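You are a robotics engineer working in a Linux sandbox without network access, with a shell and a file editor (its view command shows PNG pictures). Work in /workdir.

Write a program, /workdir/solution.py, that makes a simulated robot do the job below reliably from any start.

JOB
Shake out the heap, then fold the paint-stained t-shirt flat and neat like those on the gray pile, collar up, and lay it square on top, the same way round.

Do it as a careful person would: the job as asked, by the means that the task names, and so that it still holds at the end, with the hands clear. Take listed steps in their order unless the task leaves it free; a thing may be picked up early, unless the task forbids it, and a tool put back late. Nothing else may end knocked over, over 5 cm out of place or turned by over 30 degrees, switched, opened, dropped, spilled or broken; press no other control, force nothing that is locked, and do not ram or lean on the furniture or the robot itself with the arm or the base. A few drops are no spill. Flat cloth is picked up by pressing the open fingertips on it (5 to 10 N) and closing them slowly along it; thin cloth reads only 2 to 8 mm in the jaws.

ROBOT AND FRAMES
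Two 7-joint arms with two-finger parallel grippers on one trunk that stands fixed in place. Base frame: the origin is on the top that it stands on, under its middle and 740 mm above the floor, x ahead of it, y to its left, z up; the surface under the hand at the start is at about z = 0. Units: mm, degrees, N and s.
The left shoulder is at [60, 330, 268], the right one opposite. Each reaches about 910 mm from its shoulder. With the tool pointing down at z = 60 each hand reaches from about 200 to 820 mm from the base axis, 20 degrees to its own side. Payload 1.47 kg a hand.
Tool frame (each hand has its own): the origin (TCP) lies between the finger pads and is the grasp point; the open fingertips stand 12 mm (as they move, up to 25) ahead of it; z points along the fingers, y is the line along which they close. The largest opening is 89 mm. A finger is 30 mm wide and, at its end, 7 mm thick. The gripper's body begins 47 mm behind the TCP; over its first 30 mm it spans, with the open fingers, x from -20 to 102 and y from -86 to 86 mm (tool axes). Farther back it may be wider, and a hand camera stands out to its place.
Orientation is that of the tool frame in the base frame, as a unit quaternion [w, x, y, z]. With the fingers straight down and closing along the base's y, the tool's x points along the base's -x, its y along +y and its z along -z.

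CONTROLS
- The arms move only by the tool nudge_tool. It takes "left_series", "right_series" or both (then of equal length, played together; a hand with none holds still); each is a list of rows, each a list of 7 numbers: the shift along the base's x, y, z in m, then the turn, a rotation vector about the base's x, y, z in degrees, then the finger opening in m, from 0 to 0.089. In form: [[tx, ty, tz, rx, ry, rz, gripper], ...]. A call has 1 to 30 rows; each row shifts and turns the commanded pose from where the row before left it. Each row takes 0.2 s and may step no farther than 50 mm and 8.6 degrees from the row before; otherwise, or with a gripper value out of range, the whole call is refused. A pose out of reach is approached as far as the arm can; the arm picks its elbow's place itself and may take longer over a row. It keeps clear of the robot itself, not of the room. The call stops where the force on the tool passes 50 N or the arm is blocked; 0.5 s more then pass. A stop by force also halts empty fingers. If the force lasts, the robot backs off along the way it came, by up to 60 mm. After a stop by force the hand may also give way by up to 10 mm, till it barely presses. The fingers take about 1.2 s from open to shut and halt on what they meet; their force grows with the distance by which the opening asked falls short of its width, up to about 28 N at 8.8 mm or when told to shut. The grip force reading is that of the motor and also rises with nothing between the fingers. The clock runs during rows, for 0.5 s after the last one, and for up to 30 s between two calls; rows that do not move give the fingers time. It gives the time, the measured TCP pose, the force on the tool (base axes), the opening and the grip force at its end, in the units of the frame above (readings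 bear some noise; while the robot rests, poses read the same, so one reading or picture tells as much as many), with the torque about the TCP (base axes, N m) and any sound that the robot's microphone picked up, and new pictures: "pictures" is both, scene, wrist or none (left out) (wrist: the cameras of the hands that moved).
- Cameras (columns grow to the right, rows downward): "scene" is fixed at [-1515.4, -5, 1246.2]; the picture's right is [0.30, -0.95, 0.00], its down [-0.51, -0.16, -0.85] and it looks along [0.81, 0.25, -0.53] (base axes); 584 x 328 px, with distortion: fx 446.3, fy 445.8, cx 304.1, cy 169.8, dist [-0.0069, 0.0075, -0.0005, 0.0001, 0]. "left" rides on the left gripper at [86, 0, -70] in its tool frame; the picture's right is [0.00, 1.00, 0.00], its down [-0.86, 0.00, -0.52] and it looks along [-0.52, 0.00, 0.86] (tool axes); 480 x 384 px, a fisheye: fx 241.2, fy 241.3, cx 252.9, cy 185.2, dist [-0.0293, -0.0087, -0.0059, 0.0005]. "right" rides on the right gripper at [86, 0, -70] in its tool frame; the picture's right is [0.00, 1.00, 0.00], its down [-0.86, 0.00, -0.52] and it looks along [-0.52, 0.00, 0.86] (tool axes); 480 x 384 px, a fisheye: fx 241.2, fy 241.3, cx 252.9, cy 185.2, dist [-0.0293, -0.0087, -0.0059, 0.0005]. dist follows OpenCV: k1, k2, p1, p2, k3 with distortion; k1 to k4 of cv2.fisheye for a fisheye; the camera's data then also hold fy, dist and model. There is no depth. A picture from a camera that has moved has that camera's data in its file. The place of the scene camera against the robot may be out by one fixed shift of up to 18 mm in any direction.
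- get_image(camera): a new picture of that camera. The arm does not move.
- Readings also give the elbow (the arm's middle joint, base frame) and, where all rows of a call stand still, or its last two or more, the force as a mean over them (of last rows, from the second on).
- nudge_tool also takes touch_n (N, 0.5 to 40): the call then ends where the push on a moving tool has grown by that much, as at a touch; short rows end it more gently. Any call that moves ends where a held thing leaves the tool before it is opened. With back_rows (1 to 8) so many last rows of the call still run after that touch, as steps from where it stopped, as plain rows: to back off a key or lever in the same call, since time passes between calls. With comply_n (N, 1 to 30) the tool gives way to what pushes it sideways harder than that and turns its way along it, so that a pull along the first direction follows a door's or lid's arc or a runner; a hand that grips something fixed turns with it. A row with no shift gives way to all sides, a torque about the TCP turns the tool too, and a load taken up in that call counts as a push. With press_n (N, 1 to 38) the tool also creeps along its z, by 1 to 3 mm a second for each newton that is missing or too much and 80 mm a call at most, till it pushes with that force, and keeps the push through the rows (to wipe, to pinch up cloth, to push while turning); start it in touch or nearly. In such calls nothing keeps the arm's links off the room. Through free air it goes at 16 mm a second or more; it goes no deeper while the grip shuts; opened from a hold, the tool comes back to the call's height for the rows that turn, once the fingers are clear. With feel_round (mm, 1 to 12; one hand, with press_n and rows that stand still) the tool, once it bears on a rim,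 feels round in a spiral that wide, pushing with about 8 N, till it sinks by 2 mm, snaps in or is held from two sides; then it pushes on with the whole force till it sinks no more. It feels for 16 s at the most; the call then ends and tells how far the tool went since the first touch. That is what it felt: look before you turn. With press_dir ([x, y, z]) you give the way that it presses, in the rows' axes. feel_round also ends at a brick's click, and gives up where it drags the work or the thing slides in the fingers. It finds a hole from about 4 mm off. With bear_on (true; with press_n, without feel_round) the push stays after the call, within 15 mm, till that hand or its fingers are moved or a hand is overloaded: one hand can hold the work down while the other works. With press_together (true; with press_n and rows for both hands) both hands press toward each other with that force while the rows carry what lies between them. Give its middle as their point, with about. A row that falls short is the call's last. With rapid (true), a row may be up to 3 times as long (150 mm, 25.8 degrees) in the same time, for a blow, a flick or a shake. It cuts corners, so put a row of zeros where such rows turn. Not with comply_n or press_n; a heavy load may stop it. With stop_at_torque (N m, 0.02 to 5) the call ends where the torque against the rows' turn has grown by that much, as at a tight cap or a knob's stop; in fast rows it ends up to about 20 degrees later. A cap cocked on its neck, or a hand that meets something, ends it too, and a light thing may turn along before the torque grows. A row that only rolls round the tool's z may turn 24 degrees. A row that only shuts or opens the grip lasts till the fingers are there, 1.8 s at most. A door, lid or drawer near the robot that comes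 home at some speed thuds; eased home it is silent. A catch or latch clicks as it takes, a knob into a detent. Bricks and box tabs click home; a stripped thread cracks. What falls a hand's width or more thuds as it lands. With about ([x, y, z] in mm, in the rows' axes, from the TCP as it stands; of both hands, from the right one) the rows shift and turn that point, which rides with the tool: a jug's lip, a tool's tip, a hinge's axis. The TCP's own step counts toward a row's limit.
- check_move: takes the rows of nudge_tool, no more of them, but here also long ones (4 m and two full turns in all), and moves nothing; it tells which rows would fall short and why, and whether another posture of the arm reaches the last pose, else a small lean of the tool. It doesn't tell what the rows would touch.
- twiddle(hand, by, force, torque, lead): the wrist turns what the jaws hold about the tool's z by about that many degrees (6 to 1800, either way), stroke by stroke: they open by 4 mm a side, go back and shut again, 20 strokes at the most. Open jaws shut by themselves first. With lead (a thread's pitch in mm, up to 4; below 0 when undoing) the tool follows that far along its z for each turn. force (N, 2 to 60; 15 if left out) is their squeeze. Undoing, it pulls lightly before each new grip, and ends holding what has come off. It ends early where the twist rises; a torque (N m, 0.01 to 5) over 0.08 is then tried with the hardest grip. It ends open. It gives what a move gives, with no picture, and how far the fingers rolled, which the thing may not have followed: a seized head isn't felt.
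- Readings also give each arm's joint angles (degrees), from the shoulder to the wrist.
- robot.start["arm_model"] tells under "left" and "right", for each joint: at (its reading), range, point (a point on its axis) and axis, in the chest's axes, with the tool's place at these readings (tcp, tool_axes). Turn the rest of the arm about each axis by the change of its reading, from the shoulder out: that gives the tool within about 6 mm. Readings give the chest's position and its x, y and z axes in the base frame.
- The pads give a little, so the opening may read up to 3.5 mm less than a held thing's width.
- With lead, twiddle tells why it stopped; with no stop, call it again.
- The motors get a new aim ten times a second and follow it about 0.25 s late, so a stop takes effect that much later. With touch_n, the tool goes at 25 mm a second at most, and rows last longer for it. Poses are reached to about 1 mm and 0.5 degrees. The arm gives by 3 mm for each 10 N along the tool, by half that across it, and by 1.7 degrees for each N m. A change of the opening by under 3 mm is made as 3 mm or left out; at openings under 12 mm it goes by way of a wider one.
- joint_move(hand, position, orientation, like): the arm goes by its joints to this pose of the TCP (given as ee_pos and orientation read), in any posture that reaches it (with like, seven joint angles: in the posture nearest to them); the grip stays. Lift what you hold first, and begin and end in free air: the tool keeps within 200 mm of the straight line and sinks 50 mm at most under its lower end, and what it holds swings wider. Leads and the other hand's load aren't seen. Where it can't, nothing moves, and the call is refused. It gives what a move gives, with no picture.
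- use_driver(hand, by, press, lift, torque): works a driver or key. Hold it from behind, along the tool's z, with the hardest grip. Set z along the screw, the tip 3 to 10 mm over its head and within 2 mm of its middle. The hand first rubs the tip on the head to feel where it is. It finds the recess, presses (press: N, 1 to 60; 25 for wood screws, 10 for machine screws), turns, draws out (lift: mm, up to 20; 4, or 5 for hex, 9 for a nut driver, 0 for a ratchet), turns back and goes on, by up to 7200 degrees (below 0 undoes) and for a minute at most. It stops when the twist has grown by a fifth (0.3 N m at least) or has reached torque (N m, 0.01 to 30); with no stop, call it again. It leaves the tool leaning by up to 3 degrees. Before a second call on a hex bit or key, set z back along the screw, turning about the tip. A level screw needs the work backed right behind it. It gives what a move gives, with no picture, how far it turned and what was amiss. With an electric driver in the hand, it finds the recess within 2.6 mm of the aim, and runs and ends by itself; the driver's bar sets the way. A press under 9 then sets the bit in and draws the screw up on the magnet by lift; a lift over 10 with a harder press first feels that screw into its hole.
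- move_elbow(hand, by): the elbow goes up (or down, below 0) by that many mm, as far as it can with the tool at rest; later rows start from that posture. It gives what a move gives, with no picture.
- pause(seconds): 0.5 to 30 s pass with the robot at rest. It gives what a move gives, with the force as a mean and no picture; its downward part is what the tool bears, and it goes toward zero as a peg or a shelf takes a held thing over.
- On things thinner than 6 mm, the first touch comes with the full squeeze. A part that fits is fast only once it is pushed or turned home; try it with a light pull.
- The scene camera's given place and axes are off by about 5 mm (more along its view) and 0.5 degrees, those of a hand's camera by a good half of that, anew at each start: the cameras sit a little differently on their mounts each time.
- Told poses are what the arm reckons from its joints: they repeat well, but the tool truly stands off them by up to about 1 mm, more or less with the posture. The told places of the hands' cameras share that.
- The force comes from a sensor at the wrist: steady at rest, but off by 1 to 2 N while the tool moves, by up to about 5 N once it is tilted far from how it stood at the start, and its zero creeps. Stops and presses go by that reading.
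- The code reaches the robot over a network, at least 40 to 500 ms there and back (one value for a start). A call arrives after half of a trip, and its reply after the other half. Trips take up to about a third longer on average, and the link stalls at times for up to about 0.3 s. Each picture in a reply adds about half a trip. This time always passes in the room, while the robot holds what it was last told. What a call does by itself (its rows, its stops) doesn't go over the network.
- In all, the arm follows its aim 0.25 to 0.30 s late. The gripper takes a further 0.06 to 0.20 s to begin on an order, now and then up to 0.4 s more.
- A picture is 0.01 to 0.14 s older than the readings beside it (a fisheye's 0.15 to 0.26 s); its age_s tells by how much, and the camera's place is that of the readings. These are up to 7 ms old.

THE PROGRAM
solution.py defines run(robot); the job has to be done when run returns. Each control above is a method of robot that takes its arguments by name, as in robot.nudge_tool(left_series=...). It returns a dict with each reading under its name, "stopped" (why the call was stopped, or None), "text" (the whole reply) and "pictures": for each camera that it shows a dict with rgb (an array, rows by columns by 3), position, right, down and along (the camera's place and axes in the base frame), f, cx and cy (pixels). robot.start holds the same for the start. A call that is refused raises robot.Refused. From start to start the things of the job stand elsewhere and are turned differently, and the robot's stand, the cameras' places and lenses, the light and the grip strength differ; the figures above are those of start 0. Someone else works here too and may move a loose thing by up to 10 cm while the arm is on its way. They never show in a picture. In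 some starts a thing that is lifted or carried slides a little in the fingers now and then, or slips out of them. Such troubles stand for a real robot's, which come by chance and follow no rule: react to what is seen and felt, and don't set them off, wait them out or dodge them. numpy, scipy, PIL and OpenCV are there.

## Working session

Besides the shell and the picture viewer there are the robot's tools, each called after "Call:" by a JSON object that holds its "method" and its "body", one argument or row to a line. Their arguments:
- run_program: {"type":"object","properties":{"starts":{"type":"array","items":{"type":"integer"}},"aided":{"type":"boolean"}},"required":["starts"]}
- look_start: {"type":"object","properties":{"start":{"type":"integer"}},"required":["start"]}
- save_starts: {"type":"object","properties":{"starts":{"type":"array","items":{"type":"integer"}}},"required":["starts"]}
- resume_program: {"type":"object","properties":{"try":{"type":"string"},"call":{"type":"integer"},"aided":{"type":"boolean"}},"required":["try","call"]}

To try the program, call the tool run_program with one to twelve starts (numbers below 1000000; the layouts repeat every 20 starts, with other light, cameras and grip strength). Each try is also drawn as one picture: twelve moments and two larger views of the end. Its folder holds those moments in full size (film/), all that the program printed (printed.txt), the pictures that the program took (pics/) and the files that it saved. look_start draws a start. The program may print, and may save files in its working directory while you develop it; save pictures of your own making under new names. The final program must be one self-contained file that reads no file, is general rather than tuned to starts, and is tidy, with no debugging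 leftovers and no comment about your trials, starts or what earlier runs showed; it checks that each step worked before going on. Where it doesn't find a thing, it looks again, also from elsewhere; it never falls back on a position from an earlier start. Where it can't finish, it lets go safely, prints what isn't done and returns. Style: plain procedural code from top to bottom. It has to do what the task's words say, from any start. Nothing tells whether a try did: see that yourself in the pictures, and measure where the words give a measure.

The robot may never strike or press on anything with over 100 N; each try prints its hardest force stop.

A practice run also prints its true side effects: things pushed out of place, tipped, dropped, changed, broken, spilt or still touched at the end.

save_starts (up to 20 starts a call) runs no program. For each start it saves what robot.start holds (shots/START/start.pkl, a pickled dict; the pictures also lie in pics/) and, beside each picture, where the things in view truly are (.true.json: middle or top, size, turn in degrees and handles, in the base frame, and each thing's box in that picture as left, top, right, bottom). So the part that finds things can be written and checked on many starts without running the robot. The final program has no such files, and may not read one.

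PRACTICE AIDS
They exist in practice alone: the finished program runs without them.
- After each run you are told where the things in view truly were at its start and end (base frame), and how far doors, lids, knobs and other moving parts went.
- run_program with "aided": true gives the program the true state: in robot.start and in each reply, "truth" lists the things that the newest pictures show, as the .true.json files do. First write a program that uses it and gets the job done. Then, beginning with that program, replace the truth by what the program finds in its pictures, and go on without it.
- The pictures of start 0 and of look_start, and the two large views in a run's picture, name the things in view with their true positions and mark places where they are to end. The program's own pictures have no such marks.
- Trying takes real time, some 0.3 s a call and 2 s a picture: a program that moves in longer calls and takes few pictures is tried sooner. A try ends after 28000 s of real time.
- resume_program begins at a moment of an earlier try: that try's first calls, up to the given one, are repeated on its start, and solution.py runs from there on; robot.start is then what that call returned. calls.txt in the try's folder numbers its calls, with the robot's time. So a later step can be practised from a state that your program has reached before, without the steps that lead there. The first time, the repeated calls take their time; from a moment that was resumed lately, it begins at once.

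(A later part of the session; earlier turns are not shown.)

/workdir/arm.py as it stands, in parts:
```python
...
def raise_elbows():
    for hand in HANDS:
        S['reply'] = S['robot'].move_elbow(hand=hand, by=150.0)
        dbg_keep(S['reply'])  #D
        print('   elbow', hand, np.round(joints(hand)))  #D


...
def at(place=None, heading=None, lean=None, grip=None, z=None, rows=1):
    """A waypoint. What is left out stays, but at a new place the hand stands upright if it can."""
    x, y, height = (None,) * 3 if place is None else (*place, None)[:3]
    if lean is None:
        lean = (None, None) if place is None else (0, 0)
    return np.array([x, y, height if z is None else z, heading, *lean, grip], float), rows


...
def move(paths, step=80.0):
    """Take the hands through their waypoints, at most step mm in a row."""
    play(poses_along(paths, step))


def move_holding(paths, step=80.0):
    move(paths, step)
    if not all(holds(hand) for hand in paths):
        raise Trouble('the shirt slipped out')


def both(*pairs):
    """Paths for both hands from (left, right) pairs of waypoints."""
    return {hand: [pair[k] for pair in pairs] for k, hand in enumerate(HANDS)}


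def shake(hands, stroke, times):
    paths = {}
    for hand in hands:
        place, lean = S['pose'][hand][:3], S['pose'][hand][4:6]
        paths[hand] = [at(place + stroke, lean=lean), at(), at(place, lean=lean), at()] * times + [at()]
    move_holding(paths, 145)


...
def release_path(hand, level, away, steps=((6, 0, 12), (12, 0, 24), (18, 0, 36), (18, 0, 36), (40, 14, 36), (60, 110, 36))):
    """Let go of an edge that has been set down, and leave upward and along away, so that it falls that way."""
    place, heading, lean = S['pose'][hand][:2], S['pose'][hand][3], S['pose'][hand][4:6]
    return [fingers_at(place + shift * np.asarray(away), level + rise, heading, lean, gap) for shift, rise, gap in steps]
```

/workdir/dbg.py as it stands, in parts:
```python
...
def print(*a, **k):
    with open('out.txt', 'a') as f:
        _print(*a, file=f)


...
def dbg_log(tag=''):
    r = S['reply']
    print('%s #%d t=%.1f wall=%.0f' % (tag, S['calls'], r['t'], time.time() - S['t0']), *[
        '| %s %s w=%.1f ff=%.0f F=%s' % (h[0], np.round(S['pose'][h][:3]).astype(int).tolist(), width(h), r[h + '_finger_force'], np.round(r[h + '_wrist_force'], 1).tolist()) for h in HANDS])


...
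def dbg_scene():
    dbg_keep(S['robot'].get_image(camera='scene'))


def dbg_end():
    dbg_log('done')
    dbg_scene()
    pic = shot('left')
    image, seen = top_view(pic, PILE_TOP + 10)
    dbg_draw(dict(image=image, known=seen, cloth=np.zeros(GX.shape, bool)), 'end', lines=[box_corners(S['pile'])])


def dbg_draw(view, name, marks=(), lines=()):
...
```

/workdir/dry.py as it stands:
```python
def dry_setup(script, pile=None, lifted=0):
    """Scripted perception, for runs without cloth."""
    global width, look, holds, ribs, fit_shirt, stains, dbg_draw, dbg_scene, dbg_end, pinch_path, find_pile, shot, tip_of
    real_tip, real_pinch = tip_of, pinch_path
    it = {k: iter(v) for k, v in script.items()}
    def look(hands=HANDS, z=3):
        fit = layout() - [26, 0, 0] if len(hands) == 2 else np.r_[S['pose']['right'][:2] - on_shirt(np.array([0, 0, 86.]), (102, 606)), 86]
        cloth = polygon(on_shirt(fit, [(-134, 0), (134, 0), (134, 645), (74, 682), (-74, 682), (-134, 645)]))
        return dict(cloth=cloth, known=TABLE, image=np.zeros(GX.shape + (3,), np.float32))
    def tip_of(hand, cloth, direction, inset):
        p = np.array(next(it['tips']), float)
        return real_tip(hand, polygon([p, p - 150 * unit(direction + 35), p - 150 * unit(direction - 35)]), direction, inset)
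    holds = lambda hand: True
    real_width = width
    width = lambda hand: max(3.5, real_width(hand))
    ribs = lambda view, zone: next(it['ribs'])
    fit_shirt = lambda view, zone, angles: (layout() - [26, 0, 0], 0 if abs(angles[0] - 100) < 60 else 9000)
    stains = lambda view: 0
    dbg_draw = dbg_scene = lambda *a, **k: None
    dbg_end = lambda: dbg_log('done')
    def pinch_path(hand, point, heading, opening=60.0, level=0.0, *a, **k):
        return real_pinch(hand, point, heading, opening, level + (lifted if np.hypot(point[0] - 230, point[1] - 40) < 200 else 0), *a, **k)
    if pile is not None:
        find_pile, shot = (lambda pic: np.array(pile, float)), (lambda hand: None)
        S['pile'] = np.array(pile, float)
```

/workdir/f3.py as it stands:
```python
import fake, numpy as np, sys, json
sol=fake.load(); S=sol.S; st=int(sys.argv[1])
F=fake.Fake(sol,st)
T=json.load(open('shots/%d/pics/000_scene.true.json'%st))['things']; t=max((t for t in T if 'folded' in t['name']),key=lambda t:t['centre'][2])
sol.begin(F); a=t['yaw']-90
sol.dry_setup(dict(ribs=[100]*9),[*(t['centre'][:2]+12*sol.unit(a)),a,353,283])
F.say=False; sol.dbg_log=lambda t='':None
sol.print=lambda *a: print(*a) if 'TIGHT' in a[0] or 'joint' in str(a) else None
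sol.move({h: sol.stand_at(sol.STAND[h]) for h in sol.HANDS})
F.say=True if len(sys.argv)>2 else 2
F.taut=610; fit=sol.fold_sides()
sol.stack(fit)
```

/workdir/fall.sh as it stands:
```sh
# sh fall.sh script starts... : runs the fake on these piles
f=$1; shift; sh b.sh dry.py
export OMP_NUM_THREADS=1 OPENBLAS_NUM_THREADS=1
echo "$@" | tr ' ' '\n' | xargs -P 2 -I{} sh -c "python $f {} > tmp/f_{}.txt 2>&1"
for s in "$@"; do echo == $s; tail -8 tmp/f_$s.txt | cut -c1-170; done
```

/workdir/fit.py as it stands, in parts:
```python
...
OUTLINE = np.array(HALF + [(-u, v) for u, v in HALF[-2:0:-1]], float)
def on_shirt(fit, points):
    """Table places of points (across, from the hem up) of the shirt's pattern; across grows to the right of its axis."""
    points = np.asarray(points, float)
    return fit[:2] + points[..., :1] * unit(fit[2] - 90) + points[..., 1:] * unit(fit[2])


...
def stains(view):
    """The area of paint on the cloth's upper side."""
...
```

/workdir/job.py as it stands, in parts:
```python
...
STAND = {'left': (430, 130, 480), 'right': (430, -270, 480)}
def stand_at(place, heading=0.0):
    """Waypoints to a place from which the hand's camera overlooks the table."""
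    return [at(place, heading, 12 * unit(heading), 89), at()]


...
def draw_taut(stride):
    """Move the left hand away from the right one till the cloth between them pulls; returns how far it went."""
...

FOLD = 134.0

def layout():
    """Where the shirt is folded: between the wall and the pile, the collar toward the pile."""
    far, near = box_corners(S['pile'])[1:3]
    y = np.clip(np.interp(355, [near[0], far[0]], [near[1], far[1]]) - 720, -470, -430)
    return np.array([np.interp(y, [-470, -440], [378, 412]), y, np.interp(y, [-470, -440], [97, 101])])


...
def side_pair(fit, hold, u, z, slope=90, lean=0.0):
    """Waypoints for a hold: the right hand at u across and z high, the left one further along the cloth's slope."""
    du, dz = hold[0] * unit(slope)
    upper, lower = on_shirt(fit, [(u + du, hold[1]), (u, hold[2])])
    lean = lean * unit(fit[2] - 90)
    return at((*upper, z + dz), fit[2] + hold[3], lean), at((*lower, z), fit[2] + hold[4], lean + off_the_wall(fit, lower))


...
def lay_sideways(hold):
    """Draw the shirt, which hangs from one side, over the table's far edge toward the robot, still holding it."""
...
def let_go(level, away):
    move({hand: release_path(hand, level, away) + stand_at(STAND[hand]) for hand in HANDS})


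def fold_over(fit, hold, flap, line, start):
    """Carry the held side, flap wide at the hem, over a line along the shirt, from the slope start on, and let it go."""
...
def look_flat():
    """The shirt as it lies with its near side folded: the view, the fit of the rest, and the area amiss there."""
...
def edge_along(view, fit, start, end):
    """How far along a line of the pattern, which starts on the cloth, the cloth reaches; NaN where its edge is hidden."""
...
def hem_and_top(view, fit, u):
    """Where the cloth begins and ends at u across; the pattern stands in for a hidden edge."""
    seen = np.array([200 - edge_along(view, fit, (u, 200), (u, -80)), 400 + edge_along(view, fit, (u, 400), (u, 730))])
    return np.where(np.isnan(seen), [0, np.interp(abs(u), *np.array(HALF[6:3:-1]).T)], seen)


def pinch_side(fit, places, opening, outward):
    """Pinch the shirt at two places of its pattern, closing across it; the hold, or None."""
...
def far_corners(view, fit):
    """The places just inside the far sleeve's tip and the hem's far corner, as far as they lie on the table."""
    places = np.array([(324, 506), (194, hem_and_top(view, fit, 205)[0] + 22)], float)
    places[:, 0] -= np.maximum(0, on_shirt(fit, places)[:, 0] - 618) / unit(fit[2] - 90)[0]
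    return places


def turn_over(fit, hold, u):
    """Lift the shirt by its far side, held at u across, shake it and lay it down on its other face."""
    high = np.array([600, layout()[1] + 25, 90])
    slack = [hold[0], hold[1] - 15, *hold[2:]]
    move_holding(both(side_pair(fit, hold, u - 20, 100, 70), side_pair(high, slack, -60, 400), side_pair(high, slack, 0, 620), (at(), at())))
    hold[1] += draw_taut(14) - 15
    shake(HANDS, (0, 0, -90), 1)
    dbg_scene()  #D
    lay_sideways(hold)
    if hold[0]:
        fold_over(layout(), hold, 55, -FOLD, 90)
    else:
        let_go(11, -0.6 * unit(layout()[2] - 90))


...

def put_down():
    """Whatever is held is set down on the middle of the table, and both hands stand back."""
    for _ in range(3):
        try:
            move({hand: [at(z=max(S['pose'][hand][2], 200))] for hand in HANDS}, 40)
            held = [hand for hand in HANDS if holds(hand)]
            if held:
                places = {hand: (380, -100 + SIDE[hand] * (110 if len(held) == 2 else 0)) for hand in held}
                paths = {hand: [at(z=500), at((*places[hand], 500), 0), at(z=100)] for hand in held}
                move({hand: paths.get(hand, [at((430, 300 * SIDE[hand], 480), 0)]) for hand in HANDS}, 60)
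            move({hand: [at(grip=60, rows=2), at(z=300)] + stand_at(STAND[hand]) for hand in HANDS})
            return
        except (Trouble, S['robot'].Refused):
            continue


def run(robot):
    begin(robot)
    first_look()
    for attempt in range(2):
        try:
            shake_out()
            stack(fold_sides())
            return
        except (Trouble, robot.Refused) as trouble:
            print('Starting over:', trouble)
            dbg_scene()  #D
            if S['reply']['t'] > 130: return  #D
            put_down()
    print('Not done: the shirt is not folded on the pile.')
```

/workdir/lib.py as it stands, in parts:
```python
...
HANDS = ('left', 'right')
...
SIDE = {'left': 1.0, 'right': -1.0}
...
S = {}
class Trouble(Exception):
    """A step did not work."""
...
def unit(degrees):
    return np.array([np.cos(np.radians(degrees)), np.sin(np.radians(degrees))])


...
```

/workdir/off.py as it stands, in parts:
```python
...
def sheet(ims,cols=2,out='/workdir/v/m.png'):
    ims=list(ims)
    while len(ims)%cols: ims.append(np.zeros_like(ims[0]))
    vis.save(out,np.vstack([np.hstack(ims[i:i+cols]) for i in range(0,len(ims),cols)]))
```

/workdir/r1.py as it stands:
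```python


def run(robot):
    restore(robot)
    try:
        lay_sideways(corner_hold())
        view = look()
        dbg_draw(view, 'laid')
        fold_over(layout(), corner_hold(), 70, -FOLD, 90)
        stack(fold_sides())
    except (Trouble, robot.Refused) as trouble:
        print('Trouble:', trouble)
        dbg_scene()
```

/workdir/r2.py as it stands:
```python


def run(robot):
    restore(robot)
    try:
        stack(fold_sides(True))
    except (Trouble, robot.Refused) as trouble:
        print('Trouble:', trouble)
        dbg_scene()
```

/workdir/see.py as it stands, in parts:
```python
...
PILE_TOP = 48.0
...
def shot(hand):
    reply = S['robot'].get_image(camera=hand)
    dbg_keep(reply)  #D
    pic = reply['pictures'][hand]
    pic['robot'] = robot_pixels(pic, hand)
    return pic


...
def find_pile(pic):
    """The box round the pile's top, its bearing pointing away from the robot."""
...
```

Call:
{"method": "resume_program", "body": {
  "try": "015_start5",
  "call": 91,
  "aided": true
}}

```text
start 5: the program ran to its end; ended at 245 s after 32 calls; force stops 0; side effects: none; picture: runs/018_start5/film.png
truly, at the start (base frame, mm): paint-stained t-shirt middle [230.0, 40.0, 40.0], its own corners (two of the hem, then the upper outer ends) [[134.0, 144.0, 2.0], [233.0, 46.0, 1.0], [115.0, 19.0, 2.0], [208.0, 139.0, 1.0]], the middle of its top edge [344.0, -44.0, 2.0], 13% lying open; folded gray t-shirt middle [425.0, 461.0, 38.0], turned 94.0 degrees; folded gray t-shirt middle [427.0, 464.0, 19.0], turned 92.0 degrees; shirt board middle [423.0, 464.0, 5.0], turned 93.0 degrees
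truly, at the end (base frame, mm): paint-stained t-shirt middle [449.0, 471.0, 64.0], its own corners (two of the hem, then the upper outer ends) [[245.0, 361.0, 35.0], [299.0, 538.0, 52.0], [436.0, 543.0, 58.0], [496.0, 405.0, 55.0]], the middle of its top edge [310.0, 433.0, 55.0], 28% lying open
```

```bash
cd /workdir; cat > show.py <<'EOF'
"""python show.py RUN : strip maps, last scene pictures, and the pile before/after in one sheet."""
import sys,glob,cv2,numpy as np,subprocess
d=sys.argv[1]; subprocess.run(['python','pv.py',d]); pv=cv2.imread('v/m.png')
maps=[cv2.imread(f) for f in sorted(glob.glob(d+'/d*strip.png'))[-2:]]
sc=sorted(glob.glob(d+'/pics/*scene.png'))[-6:]
ims=[cv2.resize(cv2.imread(f)[0:210,260:460],None,fx=1.33,fy=1.33,interpolation=cv2.INTER_CUBIC) for f in sc]
out=np.zeros((640+280,1600,3),np.uint8); out[:pv.shape[0],:pv.shape[1]]=pv
for k,m in enumerate(maps): out[320*k:320*k+320,950:1600]=m
row=np.hstack(ims); out[640:640+row.shape[0],:row.shape[1]]=row
cv2.imwrite('v/m.png',out)
EOF
d=$(ls -d runs/* | tail -1); grep -v "^gap" $d/out.txt | cut -c1-200; python show.py $d; tail -1 $d/log.jsonl | grep -o '"corners[^t]*'
```

```text
   truth #1 [[604, -384, 2], [325, -423, 20], [338, 129, 10], [634, 159, 1], [269, 233, 2]] open 0.77 top 35.0 down
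   ribs 101 1033
   flat fit [ 386. -420.  100.] 0.0 stains 0.0 layout [ 412. -430.  101.]
   edge [-138. -139. -144. -148. -151. -148. -151. -148. -148.] creased True hem top -4.0 657.0
   swivel right 8 [-9. 28.] joint j1 0 err 0.0
side #5 t=196.6 wall=44 | l [618, 134, -1] w=2.8 ff=9 F=[1.4, 0.7, 4.2] | r [573, -365, -1] w=4.5 ff=26 F=[-0.9, 0.8, 7.7]
folded #6 t=200.8 wall=106 | l [235, 68, 18] w=2.8 ff=8 F=[0.3, -0.2, -0.4] | r [443, -387, 18] w=3.8 ff=28 F=[-0.4, 0.4, -0.1]
   truth #8 [[424, -412, 11], [326, -422, 20], [341, 127, 8], [223, 82, 29], [272, 231, 3]] open 0.51 top 35.0 down
   shoulder right 91.0 -2.0 662.0
shoulder #10 t=211.1 wall=150 | l [330, 380, 480] w=88.9 ff=0 F=[0.0, -0.6, -0.1] | r [372, 201, -1] w=3.8 ff=17 F=[-0.5, 2.4, 9.1]
   truth #13 [[401, -413, 11], [303, -407, 20], [463, 89, 5], [347, 102, 28], [450, 183, 26]] open 0.47 top 40.0 down
   pile [440.24707031 467.78820038   4.39870497 351.73017899 280.8625953 ] fit [ 374.2505068  -453.96834709   83.5853925 ]
   shoulder left -132.0 0.0 661.0
shoulder #16 t=220.1 wall=233 | l [312, 170, 0] w=5.9 ff=9 F=[-1.6, 0.6, 13.5] | r [533, 146, 14] w=3.1 ff=28 F=[-0.3, 0.3, 0.7]
   elbow left [ 18.  -4.  15. 161.   2.  26.  25.]
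   elbow right [  28.   58.   22.   64.   -7.   63. -130.]
   truth #20 [[380, -299, 11], [284, -283, 20], [432, 55, 242], [381, 43, 179], [442, 92, 360]] open 0.31 top 379.0 down
   truth #22 [[511, -47, 35], [420, 101, 86], [321, 87, 543], [460, 5, 478], [437, 25, 697]] open 0.08 top 728.0 up
hanging #23 t=231.4 wall=326 | l [304, 569, 709] w=4.9 ff=19 F=[1.1, -2.0, 0.7] | r [321, 347, 709] w=2.8 ff=28 F=[-2.3, -0.4, 0.7]
   truth #24 [[272, 312, 83], [303, 537, 103], [261, 561, 563], [284, 403, 527], [286, 424, 727]] open 0.08 top 750.0 up
hem down #25 t=236.9 wall=370 | l [594, 592, 315] w=4.9 ff=18 F=[0.6, -0.7, -0.3] | r [611, 369, 315] w=2.8 ff=28 F=[-1.5, 0.4, 0.5]
   truth #26 [[245, 360, 36], [300, 537, 55], [565, 580, 169], [557, 425, 136], [593, 450, 342]] open 0.31 top 360.0 down
top down #27 t=239.4 wall=398 | l [328, 571, 68] w=4.9 ff=19 F=[0.4, 0.0, 0.6] | r [345, 348, 68] w=2.8 ff=28 F=[0.4, 0.6, 2.0]
   truth #28 [[245, 361, 35], [299, 538, 54], [436, 544, 57], [496, 405, 56], [337, 438, 93]] open 0.27 top 117.0 down
done #30 t=244.8 wall=420 | l [390, 468, 490] w=88.5 ff=0 F=[0.7, -0.3, 0.2] | r [430, -130, 480] w=88.9 ff=0 F=[-0.5, 0.7, -0.2]
   truth #31 [[245, 361, 35], [299, 538, 52], [436, 543, 58], [496, 405, 55], [310, 433, 55]] open 0.28 top 109.0 down
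"corners": [[288.0, 612.0, 35.0], [242.0, 350.0, 28.0], [574.0, 310.0, 53.0], [568.0, 616.0, 60.0]], "
```

View /workdir/v/m.png

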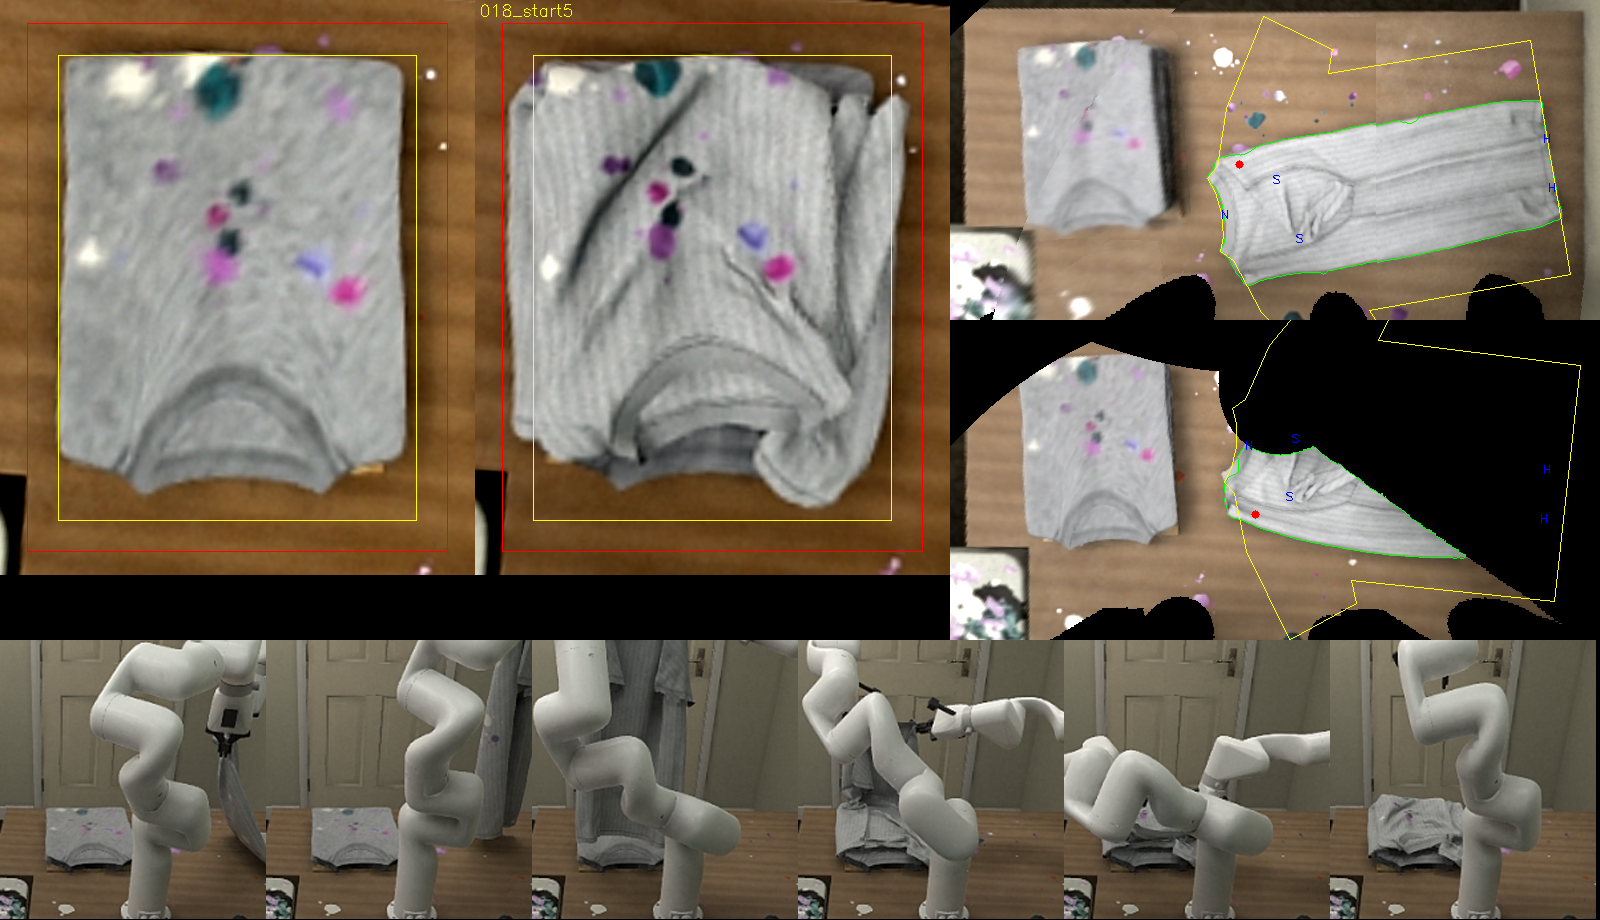

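```bash
cd /workdir; cp job.py old/job_018.py; python - <<'EOF'
s=open('job.py').read()
s=s.replace("FOLD = 134.0","FOLD = 136.0\nTAB = 28.0")
a=s.index("def turn_over(fit, hold, u):"); b=s.index("def put_down():")
s=s[:a]+'''def hang_by_side(fit, hold, u):
    """Lift the shirt by its far side, held at u across, draw it taut and shake it."""
    high = np.array([600, layout()[1] + 25, 90])
    slack = [hold[0], hold[1] - 15, *hold[2:]]
    move_holding(both(side_pair(fit, hold, u - 20, 100, 70), side_pair(high, slack, -60, 400), side_pair(high, slack, 0, 620), (at(), at())))
    hold[1] += draw_taut(14) - 15
    shake(HANDS, (0, 0, -90), 1)
    dbg_scene()  #D


def turn_over(fit, hold, u):
    """Lift the shirt by its far side and lay it down on its other face."""
    hang_by_side(fit, hold, u)
    lay_sideways(hold)
    if hold[0]:
        fold_over(layout(), hold, 55, -FOLD, 90)
    else:
        let_go(11, -0.6 * unit(layout()[2] - 90))


def lay_strip(hold):
    """The shirt hangs from a fold line. Draw its lower side onto the table, then lay the body back over it, the held flap underneath."""
    fit = np.array([458, max(layout()[1], -462), 94])
    outside = np.array([725, fit[1] + 12, 90])
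    inward = [side_pair(outside, hold, 0, 570), side_pair(outside, hold, 0, 300), side_pair(fit, hold, 60, 240), side_pair(fit, hold, -FOLD - 120, 205)]
    move_holding(both(*inward), 55)
    dbg_log('inward')  #D
    dbg_scene()  #D
    move_holding(both(*(side_pair(fit, hold, u, z) for u, z in ((-FOLD - 50, 228), (-FOLD + 5, 215), (FOLD - TAB - 35, 38), (FOLD - TAB, 14)))), 40)
    dbg_log('outward')  #D
    let_go(13, 0.6 * unit(fit[2] - 90))
    return fit


def look_strip(fit):
    """The place of the folded strip, its width, and whether it is straight."""
    view, heights = look(z=8), np.linspace(40, 600, 15)
    near, far = (np.array([side * edge_along(view, fit, (0, v), (260 * side, v)) for v in heights]) for side in (-1, 1))
    seen = ~np.isnan(near + far)
    if seen.sum() < 8:
        raise Trouble('the folded shirt is not in view')
    slope, middle = np.polyfit(heights[seen], (near + far)[seen] / 2, 1)
    fit = np.r_[on_shirt(fit, (middle, 0)), fit[2] - np.degrees(np.arctan(slope))]
    ends = np.array([hem_and_top(view, fit, u) for u in (-105, -40, 0, 40, 105)])
    fit[:2] = on_shirt(fit, (0, np.median(ends[1:4, 1]) - 669))
    widths = (far - near)[seen]
    print('   strip', np.round(fit), np.round(near).tolist(), np.round(far).tolist(), np.round(widths).tolist(), ends.T.tolist())  #D
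    dbg_draw(view, 'strip', lines=[on_shirt(fit, OUTLINE)])  #D
    dbg_scene()  #D
    return fit, np.median(widths), True


def fold_sides():
    """Turn the shirt over by a side's fold line till it lies flat on its back; then fold both sides under."""
    for _ in range(8):
        view, fit, amiss = look_flat()
        hem, top = hem_and_top(view, fit, FOLD)
        print('   hem top', hem, top)  #D
        on_line = top > 612
        places = np.array([(FOLD, top - 28), (FOLD, hem + 22)]) if on_line else far_corners(view, fit)
        hold = pinch_side(fit, places, *((2 * TAB, 0) if on_line else (50, 1)))
        if hold and on_line and stains(view) > 350 and amiss < 2500 and hem < 15:
            hang_by_side(fit, hold, FOLD)
            fit, breadth, straight = look_strip(lay_strip(hold))
            if straight:
                return fit, breadth
        elif hold:
            turn_over(fit, hold, places[1, 0])
    raise Trouble('the sides do not fold straight')


# ---------------------------------------------------------------- stacking

WAIST = 322.0


def stack(fit, breadth):
    """Lift the strip by its waist, which folds it in half, and draw it onto the pile, the collar trailing on top."""
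    move({'left': stand_at((S['pile'][0] - 50, S['pile'][1], 490))})
    pile = find_pile(shot('left'))
    pile = S['pile'] = S['pile'] if pile is None else pile
    half = breadth / 2 - 20
    move({'left': stand_at(STAND['left'])})
    move({hand: pinch_path(hand, on_shirt(fit, (SIDE[hand] * half, WAIST)), fit[2] - 90, 2 * TAB, -1, above=150) for hand in HANDS})
    dbg_log('waist')  #D
    raise_elbows()

    def pair(middle, axis, z):
        return tuple(at((*middle + SIDE[hand] * half * unit(axis + 90), z), axis + 90) for hand in HANDS)

    def on_pile(along, z):
        return pair(pile[:2] + along * unit(pile[2]), pile[2], z + PILE_TOP)
    middle, far = on_shirt(fit, (0, WAIST)), pile[3] / 2 + 3 - TAB
    move_holding(both(pair(middle, fit[2] - 180, 370), pair(middle + [0, 90], -45, 425)), 45)
    dbg_scene()  #D
    move_holding(both(pair(np.array([380.0, 200]), pile[2] - 10, 425), on_pile(far - 345, 375), (at(rows=4), at())), 45)
    dbg_log('hanging')  #D
    dbg_scene()  #D
    move_holding(both(on_pile(far - 335, 290), on_pile(far - 215, 185)), 35)
    dbg_scene()  #D
    move_holding(both(on_pile(far - 80, 70), on_pile(far, 24)), 30)
    dbg_log('down')  #D
    dbg_scene()  #D
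    move({hand: release_path(hand, PILE_TOP + 20, 0.5 * unit(pile[2])) for hand in HANDS})
    move({'left': [at((*pile[:2] + [0, 60], 300))] + stand_at((pile[0] - 50, pile[1], 490)), 'right': [at((480, 170, 300))] + stand_at((430, -130, 480))})
    dbg_end()  #D


'''+s[b:]
s=s.replace("stack(fold_sides())","stack(*fold_sides())")
open('job.py','w').write(s)
s=open('dry.py').read()
s=s.replace("fit = layout() - [26, 0, 0] if len(hands) == 2 else np.r_[S['pose']['right'][:2] - on_shirt(np.array([0, 0, 86.]), (102, 606)), 86]","fit = layout() - [26, 0, 0] if z != 8 else np.array([458, max(layout()[1], -462), 94])")
s=s.replace("stains = lambda view: 0","faces = iter([0] * 2 + [900] * 99)\n    stains = lambda view: next(faces)")
s=s.replace("134","136")
open('dry.py','w').write(s)
EOF
sed -i 's/stack(fold_sides(True))/stack(*fold_sides())/' r2.py; sed -i 's/stack(fold_sides())/stack(*fold_sides())/' r1.py; sed -i 's/sol.stack(fit)/sol.stack(*fit)/' f3.py f2.py
sh fall.sh f3.py 2 3 5 8 10 11 13 15 17
```

```text
== 2
t=24.1 rows=16 l [428, 130, 492] miss=0 v=11 r [428, -270, 492] miss=0 v=14 (5, 5) arms=215 wall=4 mast=120 base=92 cramp=235 j7=81   <<<<
   swivel right 6 [ 5. 23.] joint j1 -6 err 0.0
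== 3
   swivel right -5 [ 7. 26.] joint j1 -4 err 0.0
   swivel right 5 [ 9. 27.] joint j1 -5 err 0.0
   TIGHT right [3. 3.] [ 319. -113.   -1.    4.    0.    0.    0.] [353. -97. 425.  45.   0.   0.   0.]
   TIGHT right [4. 4.] [ 319. -113.   -1.    4.    0.    0.    0.] [ 319. -113.  246.    4.    0.    0.    0.]
   swivel right -16 [ 4. 71.] joint j1 1 err 0.0
t=78.8 rows=10 l [527, 617, 97] miss=0 v=17 r [593, 383, 86] miss=5 v=20 (4, 6) arms=122 wall=128 mast=175 base=222 cramp=367 j7=72   <<<<
t=80.9 rows=7 l [555, 627, 202] miss=0 v=6 r [622, 392, 209] miss=18 v=20 (4, 6) arms=148 wall=128 mast=174 base=297 cramp=488 j7=72   <<<<
== 5
   TIGHT right [6. 6.] [ 319. -103.   -1.    4.    0.    0.    0.] [353. -87. 425.  45.   0.   0.   0.]
   TIGHT right [7. 7.] [ 319. -103.   -1.    4.    0.    0.    0.] [ 319. -103.  246.    4.    0.    0.    0.]
   swivel right -17 [ 7. 74.] joint j1 1 err 0.0
== 8
   swivel right -17 [ 9. 47.] joint j1 2 err 0.0
   swivel right 14 [-24.  27.] joint j1 -5 err 0.0
   swivel right 6 [ 7. 27.] joint j1 -4 err 0.0
   TIGHT right [5. 5.] [ 319. -103.   -1.    4.    0.    0.    0.] [353. -87. 425.  45.   0.   0.   0.]
   TIGHT right [6. 6.] [ 319. -103.   -1.    4.    0.    0.    0.] [ 319. -103.  246.    4.    0.    0.    0.]
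   swivel right -17 [ 6. 73.] joint j1 2 err 0.0
== 10
   swivel right 8 [-0. 27.] joint j1 -5 err 0.0
   TIGHT left [7. 7.] [402. 201.  -1. -79.   0.   0.   0.] [600. 196. 620. -90.  45. -12.   0.]
   swivel left 30 [  7. 182.] joint j1 6 err 0.0
   TIGHT right [5. 5.] [ 319. -103.   -1.    4.    0.    0.    0.] [353. -87. 425.  45.   0.   0.   0.]
   TIGHT right [6. 6.] [ 319. -103.   -1.    4.    0.    0.    0.] [ 319. -103.  246.    4.    0.    0.    0.]
   swivel right -18 [ 6. 77.] joint j1 0 err 0.0
t=81.2 rows=10 l [554, 664, 97] miss=0 v=12 r [605, 425, 86] miss=45 v=32 (4, 6) arms=142 wall=128 mast=166 base=204 cramp=413 j7=77   <<<<
t=83.3 rows=7 l [583, 672, 202] miss=0 v=6 r [634, 432, 209] miss=56 v=3 (4, 6) arms=193 wall=128 mast=173 base=286 cramp=537 j7=77   <<<<
== 11
   swivel right -6 [ 6. 27.] joint j1 -7 err 0.0
   swivel right 6 [ 5. 27.] joint j1 -6 err 0.0
   TIGHT right [6. 6.] [ 319. -103.   -1.    4.    0.    0.    0.] [353. -87. 425.  45.   0.   0.   0.]
   TIGHT right [7. 7.] [ 319. -103.   -1.    4.    0.    0.    0.] [ 319. -103.  246.    4.    0.    0.    0.]
   swivel right -17 [ 7. 74.] joint j1 1 err 0.0
== 13
    play({hand: part[:rows // 2 + 1] for hand, part in poses.items()})
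    ~~~~^^^^^^^^^^^^^^^^^^^^^^^^^^^^^^^^^^^^^^^^^^^^^^^^^^^^^^^^^^^^^^
  File "/workdir/solution.py", line 243, in play
    play({hand: part[:rows // 2 + 1] for hand, part in poses.items()})
    ~~~~^^^^^^^^^^^^^^^^^^^^^^^^^^^^^^^^^^^^^^^^^^^^^^^^^^^^^^^^^^^^^^
  File "/workdir/solution.py", line 242, in play
    raise Trouble('an arm has no room')
solution.Trouble: an arm has no room
== 15
   swivel right -5 [10. 28.] joint j1 -1 err 0.0
   swivel right 7 [ 1. 27.] joint j1 -6 err 0.0
   TIGHT right [6. 6.] [ 319. -103.   -1.    4.    0.    0.    0.] [353. -87. 425.  45.   0.   0.   0.]
   TIGHT right [7. 7.] [ 319. -103.   -1.    4.    0.    0.    0.] [ 319. -103.  246.    4.    0.    0.    0.]
   swivel right -17 [ 7. 74.] joint j1 1 err 0.0
t=78.8 rows=10 l [573, 617, 97] miss=0 v=17 r [607, 376, 86] miss=7 v=23 (4, 6) arms=135 wall=128 mast=178 base=227 cramp=403 j7=78   <<<<
t=80.9 rows=7 l [602, 624, 202] miss=0 v=7 r [637, 381, 209] miss=20 v=17 (4, 6) arms=160 wall=128 mast=177 base=306 cramp=527 j7=78   <<<<
== 17
   swivel left 30 [  6. 182.] joint j1 6 err 0.0
   TIGHT right [6. 6.] [ 319. -103.   -1.    4.    0.    0.    0.] [353. -87. 425.  45.   0.   0.   0.]
   TIGHT right [7. 7.] [ 319. -103.   -1.    4.    0.    0.    0.] [ 319. -103.  246.    4.    0.    0.    0.]
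   swivel right -17 [ 7. 74.] joint j1 1 err 0.0
```

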